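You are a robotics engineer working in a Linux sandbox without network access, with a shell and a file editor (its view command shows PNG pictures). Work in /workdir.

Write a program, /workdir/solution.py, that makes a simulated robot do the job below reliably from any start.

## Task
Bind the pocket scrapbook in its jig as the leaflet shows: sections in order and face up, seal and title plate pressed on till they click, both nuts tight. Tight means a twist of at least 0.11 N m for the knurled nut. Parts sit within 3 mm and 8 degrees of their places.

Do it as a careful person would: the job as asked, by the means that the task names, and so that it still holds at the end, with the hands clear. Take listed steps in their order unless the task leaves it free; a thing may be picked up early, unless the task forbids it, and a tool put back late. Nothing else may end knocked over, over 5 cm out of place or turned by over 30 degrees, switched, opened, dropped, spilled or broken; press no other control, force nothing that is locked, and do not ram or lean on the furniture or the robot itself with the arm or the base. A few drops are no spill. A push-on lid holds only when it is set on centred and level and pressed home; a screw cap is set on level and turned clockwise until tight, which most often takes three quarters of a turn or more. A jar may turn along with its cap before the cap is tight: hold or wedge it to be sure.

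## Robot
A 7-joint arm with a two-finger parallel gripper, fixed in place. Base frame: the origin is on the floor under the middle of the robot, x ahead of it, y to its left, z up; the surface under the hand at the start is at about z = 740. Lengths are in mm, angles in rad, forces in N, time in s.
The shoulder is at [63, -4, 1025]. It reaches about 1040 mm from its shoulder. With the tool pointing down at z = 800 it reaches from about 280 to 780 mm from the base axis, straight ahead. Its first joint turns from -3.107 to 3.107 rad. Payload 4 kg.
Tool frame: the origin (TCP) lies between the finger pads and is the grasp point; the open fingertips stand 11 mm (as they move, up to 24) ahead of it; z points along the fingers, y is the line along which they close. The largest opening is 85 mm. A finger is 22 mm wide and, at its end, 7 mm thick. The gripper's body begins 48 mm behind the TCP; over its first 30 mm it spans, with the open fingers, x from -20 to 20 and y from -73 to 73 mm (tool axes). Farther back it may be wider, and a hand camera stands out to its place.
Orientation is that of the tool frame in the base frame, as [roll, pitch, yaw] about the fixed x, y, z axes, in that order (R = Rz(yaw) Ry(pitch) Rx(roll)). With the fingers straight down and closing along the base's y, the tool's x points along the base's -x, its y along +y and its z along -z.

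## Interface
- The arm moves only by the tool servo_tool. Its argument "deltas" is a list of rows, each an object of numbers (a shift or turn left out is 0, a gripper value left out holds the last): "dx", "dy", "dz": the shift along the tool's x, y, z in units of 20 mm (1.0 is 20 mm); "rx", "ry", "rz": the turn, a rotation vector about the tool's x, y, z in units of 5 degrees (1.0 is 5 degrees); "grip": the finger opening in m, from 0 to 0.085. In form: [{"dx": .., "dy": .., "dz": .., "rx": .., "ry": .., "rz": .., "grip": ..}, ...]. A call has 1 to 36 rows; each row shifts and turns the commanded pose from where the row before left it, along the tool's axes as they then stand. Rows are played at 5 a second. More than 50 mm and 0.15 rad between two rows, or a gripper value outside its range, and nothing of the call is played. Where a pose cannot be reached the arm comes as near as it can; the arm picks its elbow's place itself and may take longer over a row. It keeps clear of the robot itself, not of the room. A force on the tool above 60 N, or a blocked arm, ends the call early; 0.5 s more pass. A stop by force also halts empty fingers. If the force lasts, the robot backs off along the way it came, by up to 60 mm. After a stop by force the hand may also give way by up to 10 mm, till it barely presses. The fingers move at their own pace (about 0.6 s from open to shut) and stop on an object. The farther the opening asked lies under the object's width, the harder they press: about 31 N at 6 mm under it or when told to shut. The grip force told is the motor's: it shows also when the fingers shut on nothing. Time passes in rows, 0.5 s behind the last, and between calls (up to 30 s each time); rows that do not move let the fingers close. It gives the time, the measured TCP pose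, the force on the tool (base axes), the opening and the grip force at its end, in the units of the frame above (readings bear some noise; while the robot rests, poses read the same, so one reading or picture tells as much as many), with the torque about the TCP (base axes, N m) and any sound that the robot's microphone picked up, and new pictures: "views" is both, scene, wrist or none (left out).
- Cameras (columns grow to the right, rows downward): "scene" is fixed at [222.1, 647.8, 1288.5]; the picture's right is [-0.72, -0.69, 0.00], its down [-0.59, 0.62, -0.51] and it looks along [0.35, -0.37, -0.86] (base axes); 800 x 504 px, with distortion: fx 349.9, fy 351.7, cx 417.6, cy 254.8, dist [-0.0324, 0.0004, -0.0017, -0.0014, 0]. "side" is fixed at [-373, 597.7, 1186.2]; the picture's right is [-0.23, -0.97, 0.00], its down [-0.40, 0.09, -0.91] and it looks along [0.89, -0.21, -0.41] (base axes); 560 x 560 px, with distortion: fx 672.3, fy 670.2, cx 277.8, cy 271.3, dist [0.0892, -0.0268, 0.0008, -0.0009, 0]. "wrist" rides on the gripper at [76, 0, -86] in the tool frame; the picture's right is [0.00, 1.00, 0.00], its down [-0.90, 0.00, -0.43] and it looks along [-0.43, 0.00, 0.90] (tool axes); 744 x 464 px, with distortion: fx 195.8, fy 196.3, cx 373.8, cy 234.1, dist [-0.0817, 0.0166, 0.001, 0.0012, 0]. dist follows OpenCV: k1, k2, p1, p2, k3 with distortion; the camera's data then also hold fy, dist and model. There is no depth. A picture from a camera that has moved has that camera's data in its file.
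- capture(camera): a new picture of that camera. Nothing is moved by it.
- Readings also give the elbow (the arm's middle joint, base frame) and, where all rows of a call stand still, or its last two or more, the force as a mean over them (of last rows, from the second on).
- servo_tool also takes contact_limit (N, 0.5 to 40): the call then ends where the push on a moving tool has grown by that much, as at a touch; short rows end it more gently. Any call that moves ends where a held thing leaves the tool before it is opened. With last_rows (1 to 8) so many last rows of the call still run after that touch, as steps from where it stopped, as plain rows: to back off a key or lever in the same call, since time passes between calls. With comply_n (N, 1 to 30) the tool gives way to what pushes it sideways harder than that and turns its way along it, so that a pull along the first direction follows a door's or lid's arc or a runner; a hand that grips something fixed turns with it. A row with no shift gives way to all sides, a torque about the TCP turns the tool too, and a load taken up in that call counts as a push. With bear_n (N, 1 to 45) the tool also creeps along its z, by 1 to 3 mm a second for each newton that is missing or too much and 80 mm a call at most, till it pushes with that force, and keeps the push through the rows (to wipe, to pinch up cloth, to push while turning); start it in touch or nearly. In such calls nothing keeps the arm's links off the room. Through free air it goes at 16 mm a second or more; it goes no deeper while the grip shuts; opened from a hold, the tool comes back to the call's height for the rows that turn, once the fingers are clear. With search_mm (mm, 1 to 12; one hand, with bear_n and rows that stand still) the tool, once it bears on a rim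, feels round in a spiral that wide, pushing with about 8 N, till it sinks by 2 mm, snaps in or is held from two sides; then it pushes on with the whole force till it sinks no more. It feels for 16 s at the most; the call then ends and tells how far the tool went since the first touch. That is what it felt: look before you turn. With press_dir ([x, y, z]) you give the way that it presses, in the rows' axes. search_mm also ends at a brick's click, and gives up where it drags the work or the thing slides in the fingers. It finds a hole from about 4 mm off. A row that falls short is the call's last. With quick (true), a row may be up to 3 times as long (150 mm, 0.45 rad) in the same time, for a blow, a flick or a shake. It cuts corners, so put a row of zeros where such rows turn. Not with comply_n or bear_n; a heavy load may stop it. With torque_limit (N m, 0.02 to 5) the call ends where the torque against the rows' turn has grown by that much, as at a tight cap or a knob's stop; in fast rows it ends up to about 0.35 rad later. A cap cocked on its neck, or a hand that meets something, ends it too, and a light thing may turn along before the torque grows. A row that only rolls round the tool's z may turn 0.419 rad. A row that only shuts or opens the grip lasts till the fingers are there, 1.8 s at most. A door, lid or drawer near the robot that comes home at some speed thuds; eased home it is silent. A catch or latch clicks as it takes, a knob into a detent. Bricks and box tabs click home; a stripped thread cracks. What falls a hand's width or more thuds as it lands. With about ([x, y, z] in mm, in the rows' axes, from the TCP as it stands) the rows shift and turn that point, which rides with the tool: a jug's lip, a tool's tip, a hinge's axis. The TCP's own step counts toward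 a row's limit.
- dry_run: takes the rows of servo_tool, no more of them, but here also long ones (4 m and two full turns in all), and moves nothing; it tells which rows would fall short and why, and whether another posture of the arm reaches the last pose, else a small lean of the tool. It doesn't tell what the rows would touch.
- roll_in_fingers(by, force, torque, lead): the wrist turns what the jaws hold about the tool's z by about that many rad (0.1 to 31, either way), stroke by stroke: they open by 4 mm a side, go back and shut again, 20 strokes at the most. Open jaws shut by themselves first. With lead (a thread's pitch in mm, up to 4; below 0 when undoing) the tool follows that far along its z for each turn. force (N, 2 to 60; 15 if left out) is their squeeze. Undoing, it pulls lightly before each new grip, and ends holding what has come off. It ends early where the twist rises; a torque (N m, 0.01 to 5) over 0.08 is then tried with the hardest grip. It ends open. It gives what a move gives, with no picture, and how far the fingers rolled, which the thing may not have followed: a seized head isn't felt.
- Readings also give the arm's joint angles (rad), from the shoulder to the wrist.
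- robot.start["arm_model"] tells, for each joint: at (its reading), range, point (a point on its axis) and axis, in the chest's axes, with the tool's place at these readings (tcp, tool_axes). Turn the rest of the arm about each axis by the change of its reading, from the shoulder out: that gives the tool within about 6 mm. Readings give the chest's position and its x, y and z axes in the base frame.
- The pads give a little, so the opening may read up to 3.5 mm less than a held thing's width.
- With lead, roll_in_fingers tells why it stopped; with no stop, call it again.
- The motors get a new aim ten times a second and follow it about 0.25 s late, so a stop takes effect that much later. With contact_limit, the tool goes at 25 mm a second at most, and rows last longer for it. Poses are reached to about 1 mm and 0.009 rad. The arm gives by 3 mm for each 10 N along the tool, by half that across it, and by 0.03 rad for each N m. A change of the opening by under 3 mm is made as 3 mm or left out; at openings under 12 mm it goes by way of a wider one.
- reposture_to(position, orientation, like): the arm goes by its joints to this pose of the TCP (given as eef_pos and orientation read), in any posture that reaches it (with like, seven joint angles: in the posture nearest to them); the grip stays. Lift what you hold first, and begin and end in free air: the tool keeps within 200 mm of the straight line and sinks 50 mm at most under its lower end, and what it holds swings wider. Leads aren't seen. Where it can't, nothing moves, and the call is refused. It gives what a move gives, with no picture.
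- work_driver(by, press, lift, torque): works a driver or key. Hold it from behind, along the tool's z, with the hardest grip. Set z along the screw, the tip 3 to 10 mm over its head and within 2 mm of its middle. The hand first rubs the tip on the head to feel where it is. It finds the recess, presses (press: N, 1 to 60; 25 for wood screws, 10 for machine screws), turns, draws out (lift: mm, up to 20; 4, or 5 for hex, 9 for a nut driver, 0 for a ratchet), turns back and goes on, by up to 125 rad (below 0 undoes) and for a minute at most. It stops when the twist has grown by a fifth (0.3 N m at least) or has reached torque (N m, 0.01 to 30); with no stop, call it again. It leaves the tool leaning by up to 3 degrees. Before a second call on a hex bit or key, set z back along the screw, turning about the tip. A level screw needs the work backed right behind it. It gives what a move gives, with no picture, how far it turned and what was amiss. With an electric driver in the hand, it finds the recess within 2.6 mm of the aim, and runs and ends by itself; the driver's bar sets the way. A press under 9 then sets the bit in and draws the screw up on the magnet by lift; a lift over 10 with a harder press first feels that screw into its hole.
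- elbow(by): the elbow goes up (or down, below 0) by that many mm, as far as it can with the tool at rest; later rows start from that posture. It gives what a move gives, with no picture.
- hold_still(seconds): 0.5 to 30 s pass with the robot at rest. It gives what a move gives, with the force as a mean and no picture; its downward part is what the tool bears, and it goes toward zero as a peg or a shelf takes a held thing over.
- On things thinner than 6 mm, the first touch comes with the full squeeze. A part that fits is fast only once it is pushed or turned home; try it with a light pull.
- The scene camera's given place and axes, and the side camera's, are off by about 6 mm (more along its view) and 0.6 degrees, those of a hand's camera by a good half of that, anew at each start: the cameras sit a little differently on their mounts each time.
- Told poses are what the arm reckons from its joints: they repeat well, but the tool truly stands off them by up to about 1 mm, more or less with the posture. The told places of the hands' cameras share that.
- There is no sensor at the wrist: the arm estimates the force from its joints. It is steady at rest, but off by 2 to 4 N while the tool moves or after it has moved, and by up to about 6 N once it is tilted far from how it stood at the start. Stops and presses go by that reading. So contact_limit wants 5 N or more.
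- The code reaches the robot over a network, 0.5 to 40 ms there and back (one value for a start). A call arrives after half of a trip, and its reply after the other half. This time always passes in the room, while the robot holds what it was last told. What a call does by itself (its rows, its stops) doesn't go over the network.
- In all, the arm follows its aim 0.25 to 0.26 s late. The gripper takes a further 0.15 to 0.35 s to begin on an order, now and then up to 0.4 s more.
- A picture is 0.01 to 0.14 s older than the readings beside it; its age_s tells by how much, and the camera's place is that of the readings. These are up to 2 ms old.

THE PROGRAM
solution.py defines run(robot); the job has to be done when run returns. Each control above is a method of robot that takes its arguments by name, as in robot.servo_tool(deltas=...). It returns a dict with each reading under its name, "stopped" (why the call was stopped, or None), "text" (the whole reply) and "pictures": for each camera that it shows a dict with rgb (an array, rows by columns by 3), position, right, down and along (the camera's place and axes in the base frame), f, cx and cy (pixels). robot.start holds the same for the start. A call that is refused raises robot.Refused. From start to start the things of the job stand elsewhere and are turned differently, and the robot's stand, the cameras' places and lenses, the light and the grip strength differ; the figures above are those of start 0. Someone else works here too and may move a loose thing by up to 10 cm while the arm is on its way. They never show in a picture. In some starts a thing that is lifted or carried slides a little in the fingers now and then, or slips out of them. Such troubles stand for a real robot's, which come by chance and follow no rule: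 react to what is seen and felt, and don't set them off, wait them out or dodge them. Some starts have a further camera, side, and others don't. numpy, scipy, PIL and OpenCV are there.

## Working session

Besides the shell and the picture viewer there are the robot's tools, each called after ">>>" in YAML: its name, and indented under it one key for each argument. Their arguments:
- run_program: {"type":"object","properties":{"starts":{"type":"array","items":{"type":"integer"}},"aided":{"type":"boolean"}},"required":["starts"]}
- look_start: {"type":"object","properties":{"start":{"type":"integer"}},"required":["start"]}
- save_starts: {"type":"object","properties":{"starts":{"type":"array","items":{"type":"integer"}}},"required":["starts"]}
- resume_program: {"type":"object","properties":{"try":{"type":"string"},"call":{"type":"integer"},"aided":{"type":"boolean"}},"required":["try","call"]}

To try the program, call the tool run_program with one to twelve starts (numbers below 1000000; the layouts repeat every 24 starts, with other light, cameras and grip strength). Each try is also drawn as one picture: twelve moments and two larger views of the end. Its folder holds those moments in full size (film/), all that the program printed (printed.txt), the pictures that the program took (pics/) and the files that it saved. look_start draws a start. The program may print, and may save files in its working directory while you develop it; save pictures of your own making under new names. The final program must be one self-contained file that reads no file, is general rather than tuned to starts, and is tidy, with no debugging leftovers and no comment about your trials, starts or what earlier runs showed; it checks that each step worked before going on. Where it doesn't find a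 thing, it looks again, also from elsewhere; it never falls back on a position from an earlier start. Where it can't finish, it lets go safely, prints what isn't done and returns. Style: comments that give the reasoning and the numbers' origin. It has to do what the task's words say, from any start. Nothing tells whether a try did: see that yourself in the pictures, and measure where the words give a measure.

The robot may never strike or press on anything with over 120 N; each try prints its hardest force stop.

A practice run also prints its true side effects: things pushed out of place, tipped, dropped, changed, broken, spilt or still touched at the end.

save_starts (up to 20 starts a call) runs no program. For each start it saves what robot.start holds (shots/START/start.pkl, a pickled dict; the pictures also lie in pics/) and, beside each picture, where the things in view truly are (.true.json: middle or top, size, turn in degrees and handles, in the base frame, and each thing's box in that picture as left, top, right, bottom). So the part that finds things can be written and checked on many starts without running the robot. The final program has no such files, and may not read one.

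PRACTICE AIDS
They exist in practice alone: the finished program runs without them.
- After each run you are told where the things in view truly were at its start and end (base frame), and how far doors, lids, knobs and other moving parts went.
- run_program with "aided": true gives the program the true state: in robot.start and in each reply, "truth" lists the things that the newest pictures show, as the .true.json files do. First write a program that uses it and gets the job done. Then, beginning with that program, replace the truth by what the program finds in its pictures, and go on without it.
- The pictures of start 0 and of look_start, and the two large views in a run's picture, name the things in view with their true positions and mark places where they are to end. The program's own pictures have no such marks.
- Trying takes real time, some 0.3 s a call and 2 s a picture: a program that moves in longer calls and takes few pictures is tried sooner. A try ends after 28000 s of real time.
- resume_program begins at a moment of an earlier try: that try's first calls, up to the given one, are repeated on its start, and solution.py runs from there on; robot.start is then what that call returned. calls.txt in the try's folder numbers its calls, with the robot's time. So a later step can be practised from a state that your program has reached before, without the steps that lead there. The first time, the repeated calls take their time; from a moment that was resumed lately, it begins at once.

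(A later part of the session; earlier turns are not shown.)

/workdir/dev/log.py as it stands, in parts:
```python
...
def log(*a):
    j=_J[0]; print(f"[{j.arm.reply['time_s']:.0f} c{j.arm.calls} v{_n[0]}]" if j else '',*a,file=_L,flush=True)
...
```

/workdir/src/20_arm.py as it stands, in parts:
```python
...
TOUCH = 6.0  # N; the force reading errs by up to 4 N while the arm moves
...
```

>>> run_program:
  starts: [96,97,98,99,100,101,102,105]

```text
start 96: the program ran to its end; ended at 1399 s after 1005 calls; force stops 0; side effects: none; picture: runs/024_start96/film.png
truly, at the start (base frame, mm): binding jig middle [425.0, 470.0, 751.0], turned 0.0 degrees; back cover middle [269.0, 339.0, 783.0], turned -3.0 degrees; road map section middle [617.0, 479.0, 753.0], turned 1.0 degrees; marbled section middle [93.0, 348.0, 753.0], turned -2.0 degrees; ledger section middle [625.0, 339.0, 753.0], turned 5.0 degrees; bus ticket section middle [276.0, 479.0, 753.0], turned -4.0 degrees; postage section middle [705.0, 484.0, 753.0], turned 1.0 degrees; music section middle [181.0, 344.0, 753.0], turned -2.0 degrees; blue patterned section middle [529.0, 474.0, 753.0], turned 5.0 degrees; moth section middle [100.0, 488.0, 753.0], turned -4.0 degrees; dictionary section middle [713.0, 344.0, 753.0], turned 1.0 degrees; shell section middle [188.0, 484.0, 753.0], turned -2.0 degrees; front cover middle [537.0, 334.0, 753.0], turned 3.0 degrees; brass spine strip middle [410.0, 597.0, 752.0], turned 82.0 degrees; bee seal medallion middle [380.0, 349.0, 754.0], turned 5.0 degrees; title plate middle [444.0, 355.0, 753.0], turned 5.0 degrees
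truly, at the end (base frame, mm): binding jig middle [425.0, 470.0, 751.0], turned 0.0 degrees; back cover middle [426.0, 470.0, 789.0], turned 0.0 degrees; road map section middle [426.0, 470.0, 763.0], turned 0.0 degrees; marbled section middle [425.0, 471.0, 767.0], turned 0.0 degrees; ledger section middle [425.0, 471.0, 772.0], turned 0.0 degrees; bus ticket section middle [426.0, 470.0, 776.0], turned 0.0 degrees; postage section middle [425.0, 471.0, 781.0], turned 0.0 degrees; music section middle [426.0, 471.0, 785.0], turned 0.0 degrees; blue patterned section middle [426.0, 470.0, 789.0], turned 0.0 degrees; moth section middle [426.0, 471.0, 794.0], turned 0.0 degrees; dictionary section middle [425.0, 471.0, 798.0], turned 0.0 degrees; shell section middle [426.0, 471.0, 803.0], turned 1.0 degrees; front cover middle [426.0, 471.0, 807.0], turned 1.0 degrees; brass spine strip middle [407.0, 471.0, 809.0], turned -180.0 degrees; bee seal medallion middle [435.0, 448.0, 811.0], turned 0.0 degrees; title plate middle [434.0, 496.0, 810.0], turned 1.0 degrees
Stopped, as found no way to take the tipped nut. Not done: first nut, tightening the first nut, second nut, tightening the second nut.

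start 97: the program ran to its end; ended at 668 s after 509 calls; force stops 0; side effects: none; picture: runs/024_start97/film.png
truly, at the start (base frame, mm): binding jig middle [425.0, 470.0, 751.0], turned 0.0 degrees; back cover middle [299.0, 362.0, 780.0], turned 68.0 degrees; road map section middle [634.0, 502.0, 753.0], turned -1.0 degrees; marbled section middle [121.0, 389.0, 753.0], turned -4.0 degrees; ledger section middle [638.0, 362.0, 753.0], turned 3.0 degrees; bus ticket section middle [309.0, 513.0, 753.0], turned -6.0 degrees; postage section middle [722.0, 504.0, 753.0], turned -1.0 degrees; music section middle [209.0, 381.0, 753.0], turned -4.0 degrees; blue patterned section middle [546.0, 500.0, 753.0], turned 3.0 degrees; moth section middle [134.0, 529.0, 753.0], turned -6.0 degrees; dictionary section middle [726.0, 364.0, 753.0], turned -1.0 degrees; shell section middle [222.0, 521.0, 753.0], turned -4.0 degrees; front cover middle [550.0, 360.0, 753.0], turned 1.0 degrees; brass spine strip middle [422.0, 596.0, 752.0], turned 87.0 degrees; bee seal medallion middle [406.0, 315.0, 754.0], turned -10.0 degrees; title plate middle [469.0, 304.0, 753.0], turned -10.0 degrees
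truly, at the end (base frame, mm): binding jig middle [425.0, 470.0, 751.0], turned 0.0 degrees; back cover middle [425.0, 470.0, 790.0], turned 0.0 degrees; road map section middle [637.0, 503.0, 753.0], turned 0.0 degrees; marbled section middle [121.0, 389.0, 753.0], turned -4.0 degrees; ledger section middle [638.0, 362.0, 753.0], turned 3.0 degrees; bus ticket section middle [309.0, 513.0, 753.0], turned -6.0 degrees; postage section middle [722.0, 505.0, 753.0], turned -1.0 degrees; music section middle [209.0, 381.0, 753.0], turned -4.0 degrees; blue patterned section middle [546.0, 500.0, 753.0], turned 3.0 degrees; moth section middle [134.0, 529.0, 753.0], turned -6.0 degrees; dictionary section middle [726.0, 365.0, 753.0], turned -1.0 degrees; shell section middle [222.0, 521.0, 753.0], turned -4.0 degrees; front cover middle [550.0, 360.0, 753.0], turned 1.0 degrees; brass spine strip middle [422.0, 596.0, 752.0], turned 87.0 degrees; bee seal medallion middle [406.0, 315.0, 754.0], turned -10.0 degrees; title plate middle [469.0, 304.0, 753.0], turned -10.0 degrees
Stopped, as found no grip on the road map section that fits into the book. Not done: road map section, marbled section, ledger section, bus ticket section, postage section, music section, blue patterned section, moth section, dictionary section, shell section, front cover, title plate, seal, brass strip, first nut, tightening the first nut, second nut, tightening the second nut.

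start 98: the program ran to its end; ended at 579 s after 417 calls; force stops 0; side effects: none; picture: runs/024_start98/film.png
truly, at the start (base frame, mm): binding jig middle [425.0, 470.0, 751.0], turned 0.0 degrees; back cover middle [272.0, 334.0, 783.0], turned 172.0 degrees; road map section middle [628.0, 544.0, 753.0], turned 14.0 degrees; marbled section middle [71.0, 354.0, 753.0], turned -7.0 degrees; ledger section middle [667.0, 410.0, 753.0], turned 18.0 degrees; bus ticket section middle [265.0, 468.0, 753.0], turned -9.0 degrees; postage section middle [713.0, 569.0, 753.0], turned 14.0 degrees; music section middle [158.0, 342.0, 753.0], turned -7.0 degrees; blue patterned section middle [544.0, 520.0, 753.0], turned 18.0 degrees; moth section middle [90.0, 492.0, 753.0], turned -9.0 degrees; dictionary section middle [752.0, 434.0, 753.0], turned 14.0 degrees; shell section middle [177.0, 480.0, 753.0], turned -7.0 degrees; front cover middle [582.0, 386.0, 753.0], turned 16.0 degrees; brass spine strip middle [392.0, 591.0, 752.0], turned 102.0 degrees; bee seal medallion middle [396.0, 309.0, 754.0], turned -13.0 degrees; title plate middle [459.0, 295.0, 753.0], turned -13.0 degrees
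truly, at the end (base frame, mm): binding jig middle [425.0, 470.0, 751.0], turned 0.0 degrees; back cover middle [425.0, 470.0, 790.0], turned 0.0 degrees; road map section middle [425.0, 469.0, 763.0], turned 0.0 degrees; marbled section middle [425.0, 470.0, 768.0], turned 0.0 degrees; ledger section middle [425.0, 470.0, 772.0], turned 0.0 degrees; bus ticket section middle [425.0, 470.0, 777.0], turned 0.0 degrees; postage section middle [274.0, 333.0, 753.0], turned -7.0 degrees; music section middle [158.0, 342.0, 753.0], turned -7.0 degrees; blue patterned section middle [544.0, 521.0, 753.0], turned 18.0 degrees; moth section middle [90.0, 492.0, 753.0], turned -9.0 degrees; dictionary section middle [752.0, 434.0, 753.0], turned 14.0 degrees; shell section middle [177.0, 480.0, 753.0], turned -7.0 degrees; front cover middle [582.0, 386.0, 753.0], turned 16.0 degrees; brass spine strip middle [392.0, 591.0, 752.0], turned 102.0 degrees; bee seal medallion middle [396.0, 309.0, 754.0], turned -13.0 degrees; title plate middle [459.0, 295.0, 753.0], turned -13.0 degrees
Stopped, as row 1 steps farther than a row can; nothing moved. Not done: postage section, music section, blue patterned section, moth section, dictionary section, shell section, front cover, title plate, seal, brass strip, first nut, tightening the first nut, second nut, tightening the second nut.

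start 99: the program ran to its end; ended at 1071 s after 673 calls; force stops 0; side effects: none; picture: runs/024_start99/film.png
truly, at the start (base frame, mm): binding jig middle [385.0, -492.0, 751.0], turned -135.0 degrees; back cover middle [636.0, -208.0, 777.0], turned 87.0 degrees; road map section middle [239.0, -677.0, 753.0], turned -149.0 degrees; marbled section middle [553.0, -252.0, 753.0], turned -130.0 degrees; ledger section middle [162.0, -560.0, 753.0], turned -145.0 degrees; bus ticket section middle [545.0, -477.0, 753.0], turned -132.0 degrees; postage section middle [166.0, -725.0, 753.0], turned -149.0 degrees; music section middle [496.0, -319.0, 753.0], turned -130.0 degrees; blue patterned section middle [313.0, -628.0, 753.0], turned -145.0 degrees; moth section middle [660.0, -343.0, 753.0], turned -132.0 degrees; dictionary section middle [89.0, -608.0, 753.0], turned -149.0 degrees; shell section middle [602.0, -410.0, 753.0], turned -130.0 degrees; front cover middle [235.0, -511.0, 753.0], turned -147.0 degrees; brass spine strip middle [470.0, -574.0, 752.0], turned -35.0 degrees; bee seal medallion middle [321.0, -340.0, 754.0], turned -155.0 degrees; title plate middle [263.0, -367.0, 753.0], turned -155.0 degrees
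truly, at the end (base frame, mm): binding jig middle [385.0, -492.0, 751.0], turned -135.0 degrees; back cover middle [385.0, -491.0, 789.0], turned -135.0 degrees; road map section middle [384.0, -492.0, 763.0], turned -135.0 degrees; marbled section middle [385.0, -491.0, 767.0], turned -135.0 degrees; ledger section middle [384.0, -492.0, 772.0], turned -135.0 degrees; bus ticket section middle [384.0, -491.0, 776.0], turned -135.0 degrees; postage section middle [384.0, -491.0, 781.0], turned -135.0 degrees; music section middle [385.0, -492.0, 785.0], turned -135.0 degrees; blue patterned section middle [385.0, -492.0, 789.0], turned -135.0 degrees; moth section middle [384.0, -491.0, 794.0], turned -135.0 degrees; dictionary section middle [385.0, -491.0, 798.0], turned -135.0 degrees; shell section middle [385.0, -492.0, 803.0], turned -135.0 degrees; front cover middle [385.0, -491.0, 807.0], turned -135.0 degrees; brass spine strip middle [470.0, -574.0, 752.0], turned -35.0 degrees; bee seal medallion middle [321.0, -340.0, 754.0], turned -155.0 degrees; title plate middle [263.0, -367.0, 753.0], turned -155.0 degrees
Stopped, as found no way to take the title plate. Not done: title plate, seal, brass strip, first nut, tightening the first nut, second nut, tightening the second nut.

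start 100: the program ran to its end; ended at 837 s after 373 calls; force stops 0; side effects: none; picture: runs/024_start100/film.png
truly, at the start (base frame, mm): binding jig middle [470.0, -375.0, 751.0], turned -90.0 degrees; back cover middle [369.0, -243.0, 783.0], turned -98.0 degrees; road map section middle [541.0, -617.0, 753.0], turned -95.0 degrees; marbled section middle [393.0, -68.0, 753.0], turned -97.0 degrees; ledger section middle [401.0, -610.0, 753.0], turned -91.0 degrees; bus ticket section middle [507.0, -262.0, 753.0], turned -99.0 degrees; postage section middle [536.0, -705.0, 753.0], turned -95.0 degrees; music section middle [381.0, -155.0, 753.0], turned -97.0 degrees; blue patterned section middle [545.0, -529.0, 753.0], turned -91.0 degrees; moth section middle [531.0, -87.0, 753.0], turned -99.0 degrees; dictionary section middle [397.0, -698.0, 753.0], turned -95.0 degrees; shell section middle [519.0, -174.0, 753.0], turned -97.0 degrees; front cover middle [405.0, -522.0, 753.0], turned -93.0 degrees; brass spine strip middle [634.0, -390.0, 752.0], turned -9.0 degrees; bee seal medallion middle [336.0, -377.0, 754.0], turned -99.0 degrees; title plate middle [325.0, -440.0, 753.0], turned -99.0 degrees
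truly, at the end (base frame, mm): binding jig middle [470.0, -375.0, 751.0], turned -90.0 degrees; back cover middle [470.0, -375.0, 790.0], turned -90.0 degrees; road map section middle [469.0, -375.0, 763.0], turned -90.0 degrees; marbled section middle [470.0, -375.0, 768.0], turned -90.0 degrees; ledger section middle [450.0, -445.0, 752.0], turned -90.0 degrees; bus ticket section middle [507.0, -262.0, 753.0], turned -99.0 degrees; postage section middle [536.0, -705.0, 753.0], turned -95.0 degrees; music section middle [381.0, -155.0, 753.0], turned -97.0 degrees; blue patterned section middle [545.0, -529.0, 753.0], turned -91.0 degrees; moth section middle [531.0, -87.0, 753.0], turned -99.0 degrees; dictionary section middle [397.0, -698.0, 753.0], turned -95.0 degrees; shell section middle [519.0, -174.0, 753.0], turned -97.0 degrees; front cover middle [405.0, -522.0, 753.0], turned -93.0 degrees; brass spine strip middle [634.0, -390.0, 752.0], turned -9.0 degrees; bee seal medallion middle [318.0, -371.0, 754.0], turned -127.0 degrees; title plate middle [283.0, -423.0, 753.0], turned -122.0 degrees
Stopped, as the ledger section is not in sight. Not done: ledger section, bus ticket section, postage section, music section, blue patterned section, moth section, dictionary section, shell section, front cover, title plate, seal, brass strip, first nut, tightening the first nut, second nut, tightening the second nut.

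start 101: the program ran to its end; ended at 1495 s after 755 calls; force stops 0; side effects: none; picture: runs/024_start101/film.png
truly, at the start (base frame, mm): binding jig middle [387.0, 446.0, 751.0], turned 2.0 degrees; back cover middle [390.0, 611.0, 784.0], turned -89.0 degrees; road map section middle [621.0, 478.0, 753.0], turned -6.0 degrees; marbled section middle [30.0, 371.0, 753.0], turned 5.0 degrees; ledger section middle [612.0, 338.0, 753.0], turned -2.0 degrees; bus ticket section middle [197.0, 522.0, 753.0], turned 3.0 degrees; postage section middle [709.0, 472.0, 753.0], turned -6.0 degrees; music section middle [118.0, 377.0, 753.0], turned 5.0 degrees; blue patterned section middle [533.0, 484.0, 753.0], turned -2.0 degrees; moth section middle [21.0, 511.0, 753.0], turned 3.0 degrees; dictionary section middle [699.0, 332.0, 753.0], turned -6.0 degrees; shell section middle [109.0, 516.0, 753.0], turned 5.0 degrees; front cover middle [524.0, 344.0, 753.0], turned -4.0 degrees; brass spine strip middle [450.0, 619.0, 752.0], turned 88.0 degrees; bee seal medallion middle [318.0, 285.0, 754.0], turned -2.0 degrees; title plate middle [382.0, 283.0, 753.0], turned -2.0 degrees
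truly, at the end (base frame, mm): binding jig middle [387.0, 446.0, 751.0], turned 2.0 degrees; back cover middle [387.0, 446.0, 789.0], turned 3.0 degrees; road map section middle [387.0, 447.0, 763.0], turned 3.0 degrees; marbled section middle [387.0, 446.0, 768.0], turned 3.0 degrees; ledger section middle [386.0, 446.0, 772.0], turned 3.0 degrees; bus ticket section middle [387.0, 445.0, 777.0], turned 3.0 degrees; postage section middle [387.0, 445.0, 781.0], turned 2.0 degrees; music section middle [386.0, 446.0, 785.0], turned 3.0 degrees; blue patterned section middle [387.0, 446.0, 790.0], turned 3.0 degrees; moth section middle [387.0, 446.0, 794.0], turned 3.0 degrees; dictionary section middle [387.0, 446.0, 799.0], turned 3.0 degrees; shell section middle [387.0, 446.0, 803.0], turned 3.0 degrees; front cover middle [387.0, 446.0, 808.0], turned 3.0 degrees; brass spine strip middle [368.0, 445.0, 810.0], turned -178.0 degrees; bee seal medallion middle [397.0, 423.0, 812.0], turned -6.0 degrees; title plate middle [394.0, 471.0, 811.0], turned 4.0 degrees
The scrapbook is bound.

start 102: the program ran to its end; ended at 607 s after 704 calls; force stops 0; side effects: none; picture: runs/024_start102/film.png
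truly, at the start (base frame, mm): binding jig middle [425.0, 470.0, 751.0], turned 0.0 degrees; back cover middle [261.0, 325.0, 783.0], turned -17.0 degrees; road map section middle [630.0, 484.0, 753.0], turned -7.0 degrees; marbled section middle [93.0, 377.0, 753.0], turned -16.0 degrees; ledger section middle [618.0, 344.0, 753.0], turned -3.0 degrees; bus ticket section middle [302.0, 459.0, 753.0], turned -18.0 degrees; postage section middle [717.0, 476.0, 753.0], turned -7.0 degrees; music section middle [177.0, 351.0, 753.0], turned -16.0 degrees; blue patterned section middle [542.0, 491.0, 753.0], turned -3.0 degrees; moth section middle [134.0, 511.0, 753.0], turned -18.0 degrees; dictionary section middle [706.0, 337.0, 753.0], turned -7.0 degrees; shell section middle [218.0, 485.0, 753.0], turned -16.0 degrees; front cover middle [531.0, 351.0, 753.0], turned -5.0 degrees; brass spine strip middle [420.0, 594.0, 752.0], turned 76.0 degrees; bee seal medallion middle [390.0, 292.0, 754.0], turned 14.0 degrees; title plate middle [453.0, 308.0, 753.0], turned 14.0 degrees
truly, at the end (base frame, mm): binding jig middle [425.0, 470.0, 751.0], turned 0.0 degrees; back cover middle [255.0, 329.0, 783.0], turned -18.0 degrees; road map section middle [630.0, 484.0, 753.0], turned -7.0 degrees; marbled section middle [93.0, 377.0, 753.0], turned -16.0 degrees; ledger section middle [618.0, 344.0, 753.0], turned -3.0 degrees; bus ticket section middle [302.0, 459.0, 753.0], turned -18.0 degrees; postage section middle [717.0, 476.0, 753.0], turned -7.0 degrees; music section middle [177.0, 351.0, 753.0], turned -16.0 degrees; blue patterned section middle [542.0, 491.0, 753.0], turned -3.0 degrees; moth section middle [134.0, 511.0, 753.0], turned -18.0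 degrees; dictionary section middle [706.0, 337.0, 753.0], turned -7.0 degrees; shell section middle [218.0, 485.0, 753.0], turned -16.0 degrees; front cover middle [531.0, 351.0, 753.0], turned -5.0 degrees; brass spine strip middle [420.0, 594.0, 752.0], turned 76.0 degrees; bee seal medallion middle [390.0, 292.0, 754.0], turned 14.0 degrees; title plate middle [453.0, 308.0, 753.0], turned 14.0 degrees
Stopped, as the fingers don't get round the back cover. Not done: back cover, telling the sections apart, road map section, marbled section, ledger section, bus ticket section, postage section, music section, blue patterned section, moth section, dictionary section, shell section, front cover, title plate, seal, brass strip, first nut, tightening the first nut, second nut, tightening the second nut.

start 105: the program ran to its end; ended at 1597 s after 945 calls; force stops 0; side effects: none; picture: runs/024_start105/film.png
truly, at the start (base frame, mm): binding jig middle [225.0, 570.0, 751.0], turned 0.0 degrees; back cover middle [65.0, 493.0, 783.0], turned -178.0 degrees; road map section middle [495.0, 581.0, 753.0], turned -11.0 degrees; marbled section middle [-89.0, 482.0, 753.0], turned -1.0 degrees; ledger section middle [472.0, 443.0, 753.0], turned -7.0 degrees; bus ticket section middle [92.0, 615.0, 753.0], turned -3.0 degrees; postage section middle [582.0, 567.0, 753.0], turned -11.0 degrees; music section middle [-1.0, 478.0, 753.0], turned -1.0 degrees; blue patterned section middle [408.0, 595.0, 753.0], turned -7.0 degrees; moth section middle [-83.0, 621.0, 753.0], turned -3.0 degrees; dictionary section middle [559.0, 429.0, 753.0], turned -11.0 degrees; shell section middle [4.0, 618.0, 753.0], turned -1.0 degrees; front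 cover middle [385.0, 457.0, 753.0], turned -9.0 degrees; brass spine strip middle [220.0, 727.0, 752.0], turned 81.0 degrees; bee seal medallion middle [225.0, 448.0, 754.0], turned -16.0 degrees; title plate middle [287.0, 430.0, 753.0], turned -16.0 degrees
truly, at the end (base frame, mm): binding jig middle [263.0, 584.0, 751.0], turned 25.0 degrees; back cover middle [146.0, 563.0, 768.0], turned -175.0 degrees; road map section middle [173.0, 565.0, 767.0], turned -172.0 degrees; marbled section middle [168.0, 565.0, 767.0], turned -167.0 degrees; ledger section middle [164.0, 564.0, 767.0], turned -175.0 degrees; bus ticket section middle [159.0, 564.0, 767.0], turned -178.0 degrees; postage section middle [155.0, 564.0, 767.0], turned -174.0 degrees; music section middle [150.0, 563.0, 767.0], turned -176.0 degrees; blue patterned section middle [146.0, 563.0, 767.0], turned -176.0 degrees; moth section middle [141.0, 563.0, 767.0], turned -173.0 degrees; dictionary section middle [137.0, 562.0, 767.0], turned -173.0 degrees; shell section middle [132.0, 562.0, 767.0], turned 179.0 degrees; front cover middle [128.0, 562.0, 768.0], turned 172.0 degrees; brass spine strip middle [126.0, 561.0, 749.0], turned 52.0 degrees; bee seal medallion middle [126.0, 538.0, 777.0], turned -104.0 degrees; title plate middle [123.0, 585.0, 777.0], turned -141.0 degrees
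Stopped, as the nut sits askew in the fingers. Not done: second nut, tightening the second nut.
```

```bash
cd /workdir; cat > dev/sb.sh <<'E'
#!/bin/bash
# sb.sh RUN : setbacks etc. of a run's starts
for d in /workdir/runs/$1_start*; do echo "#### $(basename $d)"; grep -E "SETBACK|REFUSED|STOP |REFIND|MOVED|TOUCH|DRAG|STAND|FORGET|SET ASIDE|WEAK|Traceback|^==|\] ==" $d/log.txt | awk '/\] ==/{h=$0; next} {if(h!=""){print substr(h,1,60); h=""} print "   " substr($0,1,150)}' | head -${2:-40}; done
E
chmod +x dev/sb.sh; dev/sb.sh 024 30
```

```text
#### 024_start100
[119 c75 v33] == thread road map section cpu 25
   [144 c89 v36]  SET ASIDE at (-132.2,-100.6,755.4 y-7.8 t0.0)
[174 c114 v44] == thread marbled section cpu 29
   [191 c125 v47] STOP stopped in row 26: the held thing left the tool; the commanded pose is now the measured one (71.3,-19.3,790.3 y89.7 t0.6) [-0.2, -
   [191 c125 v47] SETBACK stopped in row 26: the held thing left the tool; the commanded pose is now the measured one
   [203 c130 v49]  DRAG marbled section (84.1,-41.0,743.4 y-3.2 t1.1)
   [222 c134 v49]   FORGET marbled section (84.1,-41.0,743.4 y-3.2 t1.1)
   [231 c138 v51]  DRAG marbled section (79.0,-76.1,743.1 y-3.0 t1.6)
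   [244 c142 v51]   FORGET marbled section (79.0,-76.1,743.1 y-3.0 t1.6)
   [253 c146 v53]  DRAG marbled section (77.6,-94.3,742.9 y-3.3 t1.7)
   [266 c150 v53]   FORGET marbled section (77.6,-94.3,742.9 y-3.3 t1.7)
[314 c187 v64] == thread ledger section cpu 66
   [331 c198 v67] STOP stopped in row 11: the held thing left the tool; the commanded pose is now the measured one (70.2,-19.9,791.0 y89.9 t0.3) [1.3, -0
   [331 c198 v67] SETBACK stopped in row 11: the held thing left the tool; the commanded pose is now the measured one
   [343 c203 v69]  DRAG ledger section (68.5,-19.2,743.3 y0.1 t1.2)
   [348 c205 v70]  DRAG ledger section (68.5,-19.1,743.6 y0.1 t1.3)
   [352 c207 v71]  DRAG ledger section (68.6,-19.3,743.7 y0.1 t0.9)
   [511 c261 v98] SETBACK the ledger section is not in sight
   [672 c316 v125] SETBACK the ledger section is not in sight
   [832 c371 v152] SETBACK the ledger section is not in sight
#### 024_start101
[30 c16 v8] == lay_back_cover cpu 6
   [71 c35 v15]   hold MOVED [-0.93 -0.1  -1.02] [-0.07  2.16  0.31] sup 0.47 0.82 op 74.5
[163 c100 v40] == thread marbled section cpu 32
   [203 c126 v48]  TOUCH -0.2
[205 c128 v48] == thread ledger section cpu 35
   [224 c142 v53]   hold MOVED [ 0.89 -0.16 -4.92] [ 0.52  0.6  -0.13] sup 0.17 0.91 op 53.9
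[233 c151 v56] == thread bus ticket section cpu 36
   [250 c163 v60]   bookfit WEAK 3 (0.6,0.0,758.0 y-0.2 t0.0) 0.65 0.89
[264 c174 v64] == thread postage section cpu 38
   [283 c188 v67]  SET ASIDE at (219.8,-116.9,755.4 y-4.3 t0.0)
[367 c258 v91] == thread moth section cpu 45
   [387 c270 v95]   bookfit WEAK 3 (0.3,-0.3,758.9 y0.2 t0.0) 0.65 0.87
[494 c356 v123] == press_on title plate cpu 52
   [528 c377 v129]  TOUCH 0.6
[531 c380 v129] == press_on seal cpu 56
   [549 c394 v134]   hold MOVED [ 0.06  0.18 -3.07] [ 0.04 -0.1  -0.03] seen [ 0.44 -0.48 -2.9 ] sup 0.39 0.56 op 27.3
   [557 c399 v134]  TOUCH 0.0
[561 c402 v134] == thread brass strip cpu 57
   [594 c417 v139]   bookfit WEAK 1 (0.0,1.7,758.2 y0.0 t0.0) 0.62 0.94
   [594 c417 v139]   bookfit WEAK 1 (0.0,1.7,758.2 y0.0 t0.0) 0.62 0.94
[604 c428 v143] == set_nut cpu 61
   [610 c432 v145]   FORGET nut (-156.2,193.0,750.5 y-2.5 t0.0)
   [631 c447 v148]  SET ASIDE at (147.9,32.0,753.5 y-4.3 t0.0)
   [633 c449 v149]   FORGET nut (147.9,32.0,753.5 y-4.3 t0.0)
   [642 c455 v152]   FORGET nut (149.9,28.9,750.5 y-2.5 t0.0)
   [646 c457 v153]   FORGET nut (-155.8,193.2,750.5 y-2.5 t0.0)
   [652 c461 v155]   FORGET nut (-155.7,193.0,750.5 y-2.5 t0.0)
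   [658 c465 v157]   FORGET nut (-155.4,192.9,750.5 y-2.5 t0.0)
   [667 c471 v160]   FORGET nut (149.5,28.9,750.5 y-2.5 t0.0)
   [671 c473 v161]   FORGET nut (-156.0,193.3,750.5 y-2.5 t0.0)
#### 024_start102
[18 c16 v8] == lay_back_cover cpu 6
   [35 c30 v11] REFUSED row 1 steps farther than a row can; nothing moved
   [81 c92 v19] SETBACK the fingers don't get round the back cover
   [128 c154 v27] SETBACK the fingers don't get round the back cover
   [178 c217 v36] SETBACK the fingers don't get round the back cover
   [180 c220 v37]   FORGET back cover (-164.1,-145.1,759.3 y-17.0 t1.5)
   [215 c251 v45]   hold MOVED [ 2.29 -0.53 -0.72] [ 0.07  0.48 -0.35] sup 0.21 0.78 op 74.0
   [222 c256 v45]  SET ASIDE at (-163.1,-143.5,758.5 y-17.3 t0.5)
   [271 c316 v53] SETBACK the fingers don't get round the back cover
   [316 c377 v61] SETBACK the fingers don't get round the back cover
   [365 c440 v69] SETBACK the fingers don't get round the back cover
   [420 c497 v78]   hold MOVED [ 3.02 -0.55  0.22] [ 0.   -0.11 -0.19] sup 0.25 0.8 op 74.0
   [428 c502 v78]  SET ASIDE at (-166.2,-141.9,759.6 y-17.5 t0.5)
   [466 c549 v85]   FORGET back cover (-169.5,-140.5,759.9 y-17.5 t0.7)
   [474 c553 v87]   FORGET back cover (-169.8,-139.9,759.5 y-17.6 t6.9)
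   [490 c570 v90] SETBACK the fingers don't get round the back cover
   [492 c573 v91]   FORGET back cover (-169.3,-139.7,759.3 y-17.3 t0.5)
   [557 c639 v102] SETBACK the fingers don't get round the back cover
   [605 c701 v110] SETBACK the fingers don't get round the back cover
#### 024_start105
[31 c16 v8] == lay_back_cover cpu 6
   [64 c32 v14]   hold MOVED [0.24 0.42 0.29] [ 0.35 -1.16  0.11] sup 0.79 0.83 op 74.5
[235 c157 v60] == thread bus ticket section cpu 32
   [257 c171 v65]   hold MOVED [-0.65  0.45 -2.41] [-0.13 -0.3  -0.05] sup 0.51 0.81 op 54.0
[270 c184 v68] == thread postage section cpu 34
   [290 c198 v71]  SET ASIDE at (247.3,-126.9,755.4 y-7.4 t0.0)
[406 c291 v103] == thread dictionary section cpu 43
   [427 c305 v108]   hold MOVED [-0.76 -0.46 -4.1 ] [0.1 0.  0.1] sup 0.47 0.66 op 54.0
[470 c342 v119] == thread front cover cpu 46
   [496 c361 v126]   hold MOVED [-0.74 -1.41  1.13] [ 0.88 -2.47  0.02] sup 0.63 0.82 op 56.0
   [510 c367 v129]   hold MOVED [-0.4  -0.31 -3.77] [-0.39 -2.66  0.25] sup 0.23 0.71 op 56.0
[518 c376 v132] == press_on title plate cpu 49
   [551 c397 v138]  TOUCH 1.1
[555 c400 v138] == press_on seal cpu 52
   [582 c419 v143]  TOUCH 0.8
[585 c422 v143] == thread brass strip cpu 53
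   [603 c434 v147]   hold MOVED [-1.34 -0.31 -0.08] [0.54 0.2  0.11] sup 0.83 0.84 op 16.0
   [613 c439 v147]  SET ASIDE at (-132.9,45.4,754.0 y177.0 t0.0)
[641 c462 v155] == set_nut cpu 58
   [656 c475 v159] SETBACK the nut sits askew in the fingers
   [665 c480 v159]  SET ASIDE at (183.2,25.5,753.5 y-7.3 t0.0)
   [699 c503 v165] STOP stopped in row 3: the held thing left the tool; the commanded pose is now the measured one (-19.2,36.0,846.2 y75.2 t0.4) [-2.4, 1
   [699 c503 v165] SETBACK stopped in row 3: the held thing left the tool; the commanded pose is now the measured one
   [741 c523 v170] STOP stopped in row 4: it sank and bears again, or is held from two sides; the commanded pose is now the measured o (-18.6,35.9,840.1 
[742 c524 v170] == tighten cpu 62
   [931 c535 v170] STOP the twist at the wrist rose to the torque asked for (-18.1,35.7,840.2 y-101.1 t0.3) [-1.5, 1.0, 0.0] 22.8
   [934 c537 v170]  TOUCH 1.2
[935 c538 v170] == set_nut cpu 62
   [945 c542 v172]  DRAG nut (-5.5,6.2,809.5 y-0.1 t0.0)
   [954 c546 v172]   FORGET nut (-5.5,6.2,809.5 y-0.1 t0.0)
#### 024_start96
[192 c130 v51] == thread ledger section cpu 30
   [210 c144 v56]   hold MOVED [ 0.15  0.23 -6.32] [ 0.53  0.27 -0.21] sup 0.22 0.85 op 54.1
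[249 c176 v67] == thread postage section cpu 34
   [268 c190 v70]  SET ASIDE at (199.9,-130.1,755.4 y5.3 t0.0)
[479 c362 v126] == press_on title plate cpu 48
   [514 c385 v132]  TOUCH 0.9
[517 c388 v132] == press_on seal cpu 51
   [519 c390 v133]   FORGET seal (-45.3,-119.6,758.0 y4.8 t0.0)
   [552 c411 v139]  TOUCH 0.6
[605 c445 v148] == set_nut cpu 57
   [610 c449 v150]   FORGET nut (-148.5,124.0,750.5 y0.0 t0.0)
   [623 c460 v153]   hold MOVED [-0.21 -0.36 -0.05] [-0.03 -0.02  0.01] seen [-0.95 -2.1   0.23] sup 0.91 0.92 op 16.1
   [632 c465 v153]  SET ASIDE at (104.1,5.0,753.5 y5.3 t0.0)
   [634 c467 v154]   FORGET nut (104.1,5.0,753.5 y5.3 t0.0)
   [639 c471 v156]   FORGET nut (-148.5,124.5,750.5 y0.0 t0.0)
   [644 c475 v158]   FORGET nut (-148.4,125.1,750.5 y0.0 t0.0)
   [653 c481 v161]   FORGET nut (105.5,2.2,750.5 y0.0 t0.0)
   [656 c483 v162]   FORGET nut (-148.5,123.9,750.5 y0.0 t0.0)
   [660 c485 v163]   FORGET nut (-112.4,211.7,761.5 y0.0 t0.0)
   [666 c487 v164]   FORGET nut (-144.7,124.3,761.5 y0.0 t0.0)
   [670 c491 v166]   FORGET nut (-148.3,125.0,750.5 y0.0 t0.0)
   [676 c495 v168]   FORGET nut (-148.4,125.0,750.5 y0.0 t0.0)
   [682 c499 v170]   FORGET nut (-148.3,125.2,750.5 y0.0 t0.0)
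   [682 c499 v170] SETBACK found no way to take the nut
   [682 c499 v170]  STAND UP
   [738 c532 v183]   FORGET tipped nut (-562.3,88.7,766.4 y-15.5 t0.0)
   [752 c546 v188]   FORGET tipped nut (-580.2,82.1,761.8 y-10.3 t0.0)
   [756 c550 v190]   FORGET tipped nut (-579.3,153.1,761.8 y-5.2 t0.0)
   [758 c552 v191]   FORGET tipped nut (-580.2,82.3,761.8 y-10.6 t0.0)
   [759 c554 v192]   FORGET tipped nut (-578.6,91.6,761.8 y-11.3 t0.0)
#### 024_start97
[124 c78 v33] == thread road map section cpu 24
   [145 c92 v36]  SET ASIDE at (208.8,32.7,755.4 y-0.5 t0.0)
   [162 c106 v39]  SET ASIDE at (208.8,32.7,755.4 y-0.5 t0.0)
   [179 c120 v42]  SET ASIDE at (208.8,32.7,755.4 y-0.5 t0.0)
   [179 c120 v42] SETBACK found no grip on the road map section that fits into the book
   [200 c135 v45]  SET ASIDE at (208.8,32.7,755.4 y-0.5 t0.0)
   [216 c149 v48]  SET ASIDE at (208.8,32.7,755.4 y-0.5 t0.0)
   [233 c163 v51]  SET ASIDE at (208.8,32.7,755.4 y-0.5 t0.0)
   [233 c163 v51] SETBACK found no grip on the road map section that fits into the book
   [254 c178 v54]  SET ASIDE at (208.8,32.7,755.4 y-0.5 t0.0)
   [270 c192 v57]  SET ASIDE at (210.9,33.3,755.4 y-0.4 t0.0)
   [288 c206 v60]  SET ASIDE at (210.9,33.3,755.4 y-0.4 t0.0)
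   [288 c206 v60] SETBACK found no grip on the road map section that fits into the book
   [308 c221 v63]  SET ASIDE at (210.9,33.3,755.4 y-0.4 t0.0)
   [324 c235 v66]  SET ASIDE at (210.9,33.3,755.4 y-0.4 t0.0)
   [341 c249 v69]  SET ASIDE at (210.1,33.2,755.4 y-0.3 t0.0)
   [341 c249 v69] SETBACK found no grip on the road map section that fits into the book
   [360 c264 v72]  SET ASIDE at (208.8,32.7,755.4 y-0.5 t0.0)
   [377 c278 v75]  SET ASIDE at (208.8,32.7,755.4 y-0.5 t0.0)
   [394 c292 v78]  SET ASIDE at (208.8,32.7,755.4 y-0.5 t0.0)
   [394 c292 v78] SETBACK found no grip on the road map section that fits into the book
   [414 c307 v81]  SET ASIDE at (209.0,32.7,755.4 y-0.3 t0.0)
   [431 c321 v84]  SET ASIDE at (209.7,32.6,755.4 y-0.0 t0.0)
   [448 c335 v87]  SET ASIDE at (210.1,32.6,755.4 y-0.1 t0.0)
   [448 c335 v87] SETBACK found no grip on the road map section that fits into the book
   [468 c350 v90]  SET ASIDE at (210.1,32.6,755.4 y-0.1 t0.0)
   [485 c364 v93]  SET ASIDE at (210.6,33.0,755.4 y-0.3 t0.0)
   [502 c378 v96]  SET ASIDE at (209.0,32.7,755.4 y-0.3 t0.0)
   [502 c378 v96] SETBACK found no grip on the road map section that fits into the book
   [522 c393 v99]  SET ASIDE at (210.1,32.6,755.4 y-0.1 t0.0)
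#### 024_start98
[31 c16 v8] == lay_back_cover cpu 6
   [54 c27 v12]   hold MOVED [0.68 0.19 0.69] [ 0.05 -1.71 -0.14] sup 0.76 0.76 op 74.4
   [64 c32 v14]   hold MOVED [0.68 0.19 0.69] [ 0.05 -1.71 -0.14] sup 0.79 0.83 op 74.4
   [74 c40 v16]   hold MOVED [ 3.93 -0.73 -0.04] [ 0.04 -4.33 -0.14] sup 0.23 0.82 op 74.4
[138 c87 v35] == thread road map section cpu 26
   [163 c101 v38]  SET ASIDE at (-152.3,-136.0,755.4 y-7.9 t0.1)
[297 c202 v70] == thread postage section cpu 35
   [301 c204 v71]  DRAG postage section (288.0,98.4,756.0 y14.1 t0.1)
   [314 c208 v71]   FORGET postage section (288.0,98.4,756.0 y14.1 t0.1)
   [343 c224 v75]  SET ASIDE at (-160.5,-1.2,755.4 y-8.8 t0.0)
   [358 c236 v79]   bookfit WEAK 1 (0.8,0.6,757.7 y-0.4 t0.0) 0.62 0.49
   [360 c237 v79] REFUSED row 1 steps farther than a row can; nothing moved
   [369 c242 v79]  SET ASIDE at (-151.4,-136.1,755.4 y-7.8 t0.0)
   [383 c255 v83] REFUSED row 1 steps farther than a row can; nothing moved
   [392 c260 v83]  SET ASIDE at (-151.4,-136.1,755.4 y-7.8 t0.0)
   [406 c273 v87] REFUSED row 1 steps farther than a row can; nothing moved
   [415 c278 v87]  SET ASIDE at (-151.3,-135.3,755.4 y-8.2 t0.0)
   [427 c290 v91]   bookfit WEAK 1 (0.9,0.6,757.8 y-0.4 t0.0) 0.64 0.49
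   [429 c291 v91] REFUSED row 1 steps farther than a row can; nothing moved
   [438 c296 v91]  SET ASIDE at (-151.3,-135.3,755.4 y-8.2 t0.0)
   [452 c309 v95] REFUSED row 1 steps farther than a row can; nothing moved
   [460 c314 v95]  SET ASIDE at (-151.3,-135.3,755.4 y-8.2 t0.0)
   [473 c326 v99]   bookfit WEAK 1 (1.1,0.5,757.9 y-0.3 t0.0) 0.65 0.49
   [475 c327 v99] REFUSED row 1 steps farther than a row can; nothing moved
   [483 c332 v99]  SET ASIDE at (-151.3,-135.3,755.4 y-8.2 t0.0)
   [485 c334 v100]   FORGET postage section (-151.3,-135.3,755.4 y-8.2 t0.0)
   [500 c347 v104] REFUSED row 1 steps farther than a row can; nothing moved
   [509 c352 v104]  SET ASIDE at (-151.3,-135.3,755.4 y-8.2 t0.0)
   [523 c365 v108] REFUSED row 1 steps farther than a row can; nothing moved
   [532 c370 v108]  SET ASIDE at (-151.1,-135.6,755.4 y-7.7 t0.0)
#### 024_start99
[32 c16 v8] == lay_back_cover cpu 6
   [61 c32 v12]  SET ASIDE at (-373.5,-18.6,749.6 y-138.0 t11.5)
   [79 c46 v15]  SET ASIDE at (-373.7,-18.7,749.5 y-138.2 t11.6)
   [96 c60 v18]  SET ASIDE at (-374.2,-19.2,749.8 y-138.4 t11.6)
   [96 c60 v18] SETBACK found no grip on the back cover that fits into the book
   [116 c75 v21]  SET ASIDE at (-374.3,-19.1,749.4 y-137.8 t11.3)
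   [134 c89 v24]  SET ASIDE at (-374.4,-19.2,749.7 y-137.9 t11.5)
[581 c430 v141] == press_on title plate cpu 55
   [589 c434 v143]   FORGET title plate (-1.5,-174.1,756.0 y-20.0 t0.0)
   [602 c440 v146]   FORGET title plate (-1.6,-174.1,756.0 y-19.5 t0.0)
   [614 c446 v149]   FORGET title plate (-1.3,-174.3,756.0 y-19.0 t0.0)
   [626 c452 v152]   FORGET title plate (-1.6,-174.4,756.0 y-18.7 t0.0)
   [638 c458 v155]   FORGET title plate (-1.4,-174.4,756.0 y-19.4 t0.0)
   [650 c464 v158]   FORGET title plate (-1.3,-174.5,756.0 y-19.4 t0.0)
   [662 c470 v161]   FORGET title plate (-1.5,-174.1,756.0 y-18.5 t0.0)
   [674 c476 v164]   FORGET title plate (-1.4,-174.3,756.0 y-19.7 t0.0)
   [687 c482 v167]   FORGET title plate (-1.3,-174.5,756.0 y-19.7 t0.0)
   [699 c488 v170]   FORGET title plate (-1.5,-174.4,756.0 y-19.1 t0.0)
   [699 c488 v170] SETBACK found no way to take the title plate
   [713 c495 v173]   FORGET title plate (-1.4,-174.3,756.0 y-19.5 t0.0)
   [725 c501 v176]   FORGET title plate (-1.4,-174.2,756.0 y-18.9 t0.0)
   [737 c507 v179]   FORGET title plate (-1.4,-174.3,756.0 y-19.7 t0.0)
   [749 c513 v182]   FORGET title plate (-1.5,-174.4,756.0 y-19.0 t0.0)
   [761 c519 v185]   FORGET title plate (-1.4,-174.0,756.0 y-19.7 t0.0)
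   [773 c525 v188]   FORGET title plate (-1.4,-174.4,756.0 y-19.2 t0.0)
   [785 c531 v191]   FORGET title plate (-1.5,-174.1,756.0 y-19.7 t0.0)
   [798 c537 v194]   FORGET title plate (-1.4,-174.3,756.0 y-19.2 t0.0)
   [810 c543 v197]   FORGET title plate (-1.4,-174.1,756.0 y-19.6 t0.0)
   [822 c549 v200]   FORGET title plate (-1.3,-174.3,756.0 y-19.3 t0.0)
   [822 c549 v200] SETBACK found no way to take the title plate
```

```bash
cd /workdir/runs && grep -n -B12 -A3 -m1 REFUSED 024_start98/log.txt | cut -c1-200; grep -n -B16 -A30 -m1 REFUSED 024_start102/log.txt | cut -c1-200; sed -n 236,242p 024_start98/calls.txt | cut -c1-300
```

```text
95-[325 c215 v74]  grasp postage section (243.9,85.9,755.8 y13.8 t0.1) side 90 lean [-3. 50.] roll 61 doubt 4.1 w 2.33
96-[329 c218 v74]   grip 44 54.9 [1.2, 0.4, 1.2]
97-[329 c219 v75]   hold [-0.04 -0.16  0.18] [ 0.58 -0.36 -0.27] sup 0.86 0.86 op 54.9
98-[341 c222 v75]   feel put_down True above goal 5.1 side [ 1.18 -0.34] F [1.4, 0.6, 3.6]
99-[343 c224 v75]  SET ASIDE at (-160.5,-1.2,755.4 y-8.8 t0.0)
100-[346 c226 v76]   note postage section [('(-247.6,11.6,755.7 y-7.1 t0.4)', 0.93), ('(-159.1,0.1,755.0 y-11.2 t0.9)', 0.91), ('(-193.9,5.6,755.2 y173.0 t0.6)', 0.61), ('(-190.8,-63.3,759.0 y-97.3 t3
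101-[348 c228 v77]   locate q 0.85 (-158.9,-0.0,755.6 y-11.3 t0.0) from (-159.1,0.1,755.0 y-11.2 t0.9)
102-[349 c229 v77]  grasp postage section (-158.9,-0.0,755.6 y-11.3 t0.0) side 90 lean [0. 0.] roll 13 doubt 5.2 w 4.07
103-[353 c232 v77]   grip 44 54.0 [2.4, 0.2, -0.5]
104-[353 c233 v78]   hold [0.49 0.28 0.54] [0.03 0.03 0.45] sup 0.88 0.9 op 54.0
105-[358 c236 v79]   bookfit WEAK 1 (0.8,0.6,757.7 y-0.4 t0.0) 0.62 0.49
106-[358 c236 v79]   book (0.1,0.9,758.9 y-0.5 t0.0)
107:[360 c237 v79] REFUSED row 1 steps farther than a row can; nothing moved
108-[360 c237 v79]  recover NoneType (34.3,-134.1,790.5 y89.1 t0.1) 54.0
109-[366 c240 v79]   feel put_down True above goal 4.1 side [ 0.08 -0.51] F [2.4, 2.2, 0.1]
110-[369 c242 v79]  SET ASIDE at (-151.4,-136.1,755.4 y-7.8 t0.0)
1-[0 c0 v0] == find_jig cpu 0
2-[18 c16 v8]   book (-14.1,3.4,758.0 y0.3 t0.0)
3-[18 c16 v8] cal True [420.84 472.49 758.  ] 0.31 [ 0.83 -1.94 -2.59 -0.45  0.02 -0.22]
4-[18 c16 v8] == lay_back_cover cpu 6
5-[20 c18 v9]   note back cover [('(-163.2,-144.5,758.2 y-17.4 t0.0)', 0.92)]
6-[27 c20 v10]   note back cover [('(-162.9,-143.9,758.3 y-17.2 t0.5)', 0.92)]
7-[29 c22 v11]   locate q 0.91 (-162.7,-143.9,758.6 y-17.3 t0.1) from (-162.9,-143.9,758.3 y-17.2 t0.5)
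8-[30 c23 v11]  grasp back cover (-162.7,-143.9,758.6 y-17.3 t0.1) side 0 lean [0. 0.] roll -78 doubt 1.5 w 0.1
9:[35 c30 v11] REFUSED row 1 steps farther than a row can; nothing moved
10-[35 c30 v11]  recover NoneType (-62.8,-163.1,937.7 y66.7 t3.5) 85.2
11-[37 c33 v12]   note back cover [('(-161.3,-142.5,759.6 y-17.4 t0.4)', 0.92)]
12-[38 c35 v13]   locate q 0.87 (-161.6,-142.8,759.0 y-17.4 t0.2) from (-161.3,-142.5,759.6 y-17.4 t0.4)
13-[39 c36 v13]  grasp back cover (-161.6,-142.8,759.0 y-17.4 t0.2) side 180 lean [0. 0.] roll 101 doubt 1.5 w 0.1
14-[45 c44 v13]   grip 65 65.2 [1.4, -2.0, 1.1]
15-[46 c45 v13]   grip 85 85.2 [1.4, -2.0, 1.1]
16-[48 c48 v14]   note back cover [('(-162.8,-143.5,759.4 y-17.2 t0.5)', 0.92)]
17-[49 c50 v15]   locate q 0.85 (-162.8,-143.5,759.2 y-17.2 t0.5) from (-162.8,-143.5,759.4 y-17.2 t0.5)
18-[51 c52 v15]  grasp back cover (-162.8,-143.5,759.2 y-17.2 t0.5) side 180 lean [0. 0.] roll 102 doubt 1.5 w 0.1
19-[57 c60 v15]   grip 65 65.2 [1.5, 0.3, 0.4]
20-[58 c61 v15]   grip 85 85.2 [1.5, 0.3, 0.5]
21-[60 c64 v16]   note back cover [('(-162.9,-143.4,759.9 y-17.3 t0.8)', 0.92)]
22-[61 c66 v17]   locate q 0.73 (-162.9,-143.4,759.5 y-17.3 t0.6) from (-162.9,-143.4,759.9 y-17.3 t0.8)
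23-[62 c67 v17]  grasp back cover (-162.9,-143.4,759.5 y-17.3 t0.6) side 0 lean [0. 0.] roll -79 doubt 1.5 w 0.1
24-[68 c75 v17]   grip 65 65.2 [-0.1, -2.1, -0.7]
25-[69 c76 v17]   grip 85 85.2 [-0.1, -2.1, -0.8]
26-[71 c79 v18]   note back cover [('(-162.4,-143.3,759.8 y-17.1 t0.9)', 0.92)]
27-[72 c81 v19]   locate q 0.61 (-162.6,-143.3,759.7 y-17.1 t1.0) from (-162.4,-143.3,759.8 y-17.1 t0.9)
28-[73 c82 v19]  grasp back cover (-162.6,-143.3,759.7 y-17.1 t1.0) side 180 lean [0. 0.] roll 102 doubt 1.5 w 0.1
29-[79 c90 v19]   grip 65 65.2 [1.8, -2.4, 1.1]
30-[80 c91 v19]   grip 85 85.2 [1.7, -2.4, 1.1]
31-[81 c92 v19] SETBACK the fingers don't get round the back cover
32-[81 c92 v19]  recover NoneType (-116.7,-159.8,888.1 y106.4 t7.4) 85.2
33-[83 c95 v20]   note back cover [('(-163.3,-143.9,759.7 y-17.2 t0.3)', 0.92)]
34-[84 c97 v21]   locate q 0.82 (-163.3,-143.8,759.6 y-17.2 t0.3) from (-163.3,-143.9,759.7 y-17.2 t0.3)
35-[85 c98 v21]  grasp back cover (-163.3,-143.8,759.6 y-17.2 t0.3) side 0 lean [0. 0.] roll -78 doubt 6.5 w 0.1
36-[91 c106 v21]   grip 65 65.2 [2.9, -2.2, 0.3]
37-[92 c107 v21]   grip 85 85.2 [2.7, -2.2, 0.2]
38-[94 c110 v22]   note back cover [('(-162.4,-143.0,759.9 y-17.0 t0.8)', 0.92)]
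39-[96 c112 v23]   locate q 0.66 (-162.7,-143.1,759.3 y-17.0 t0.5) from (-162.4,-143.0,759.9 y-17.0 t0.8)
236 358.3 s capture
237 359.8 s servo_tool
238 360.7 s servo_tool
239 364.0 s servo_tool
240 366.4 s servo_tool
241 367.5 s servo_tool
242 368.6 s servo_tool
```

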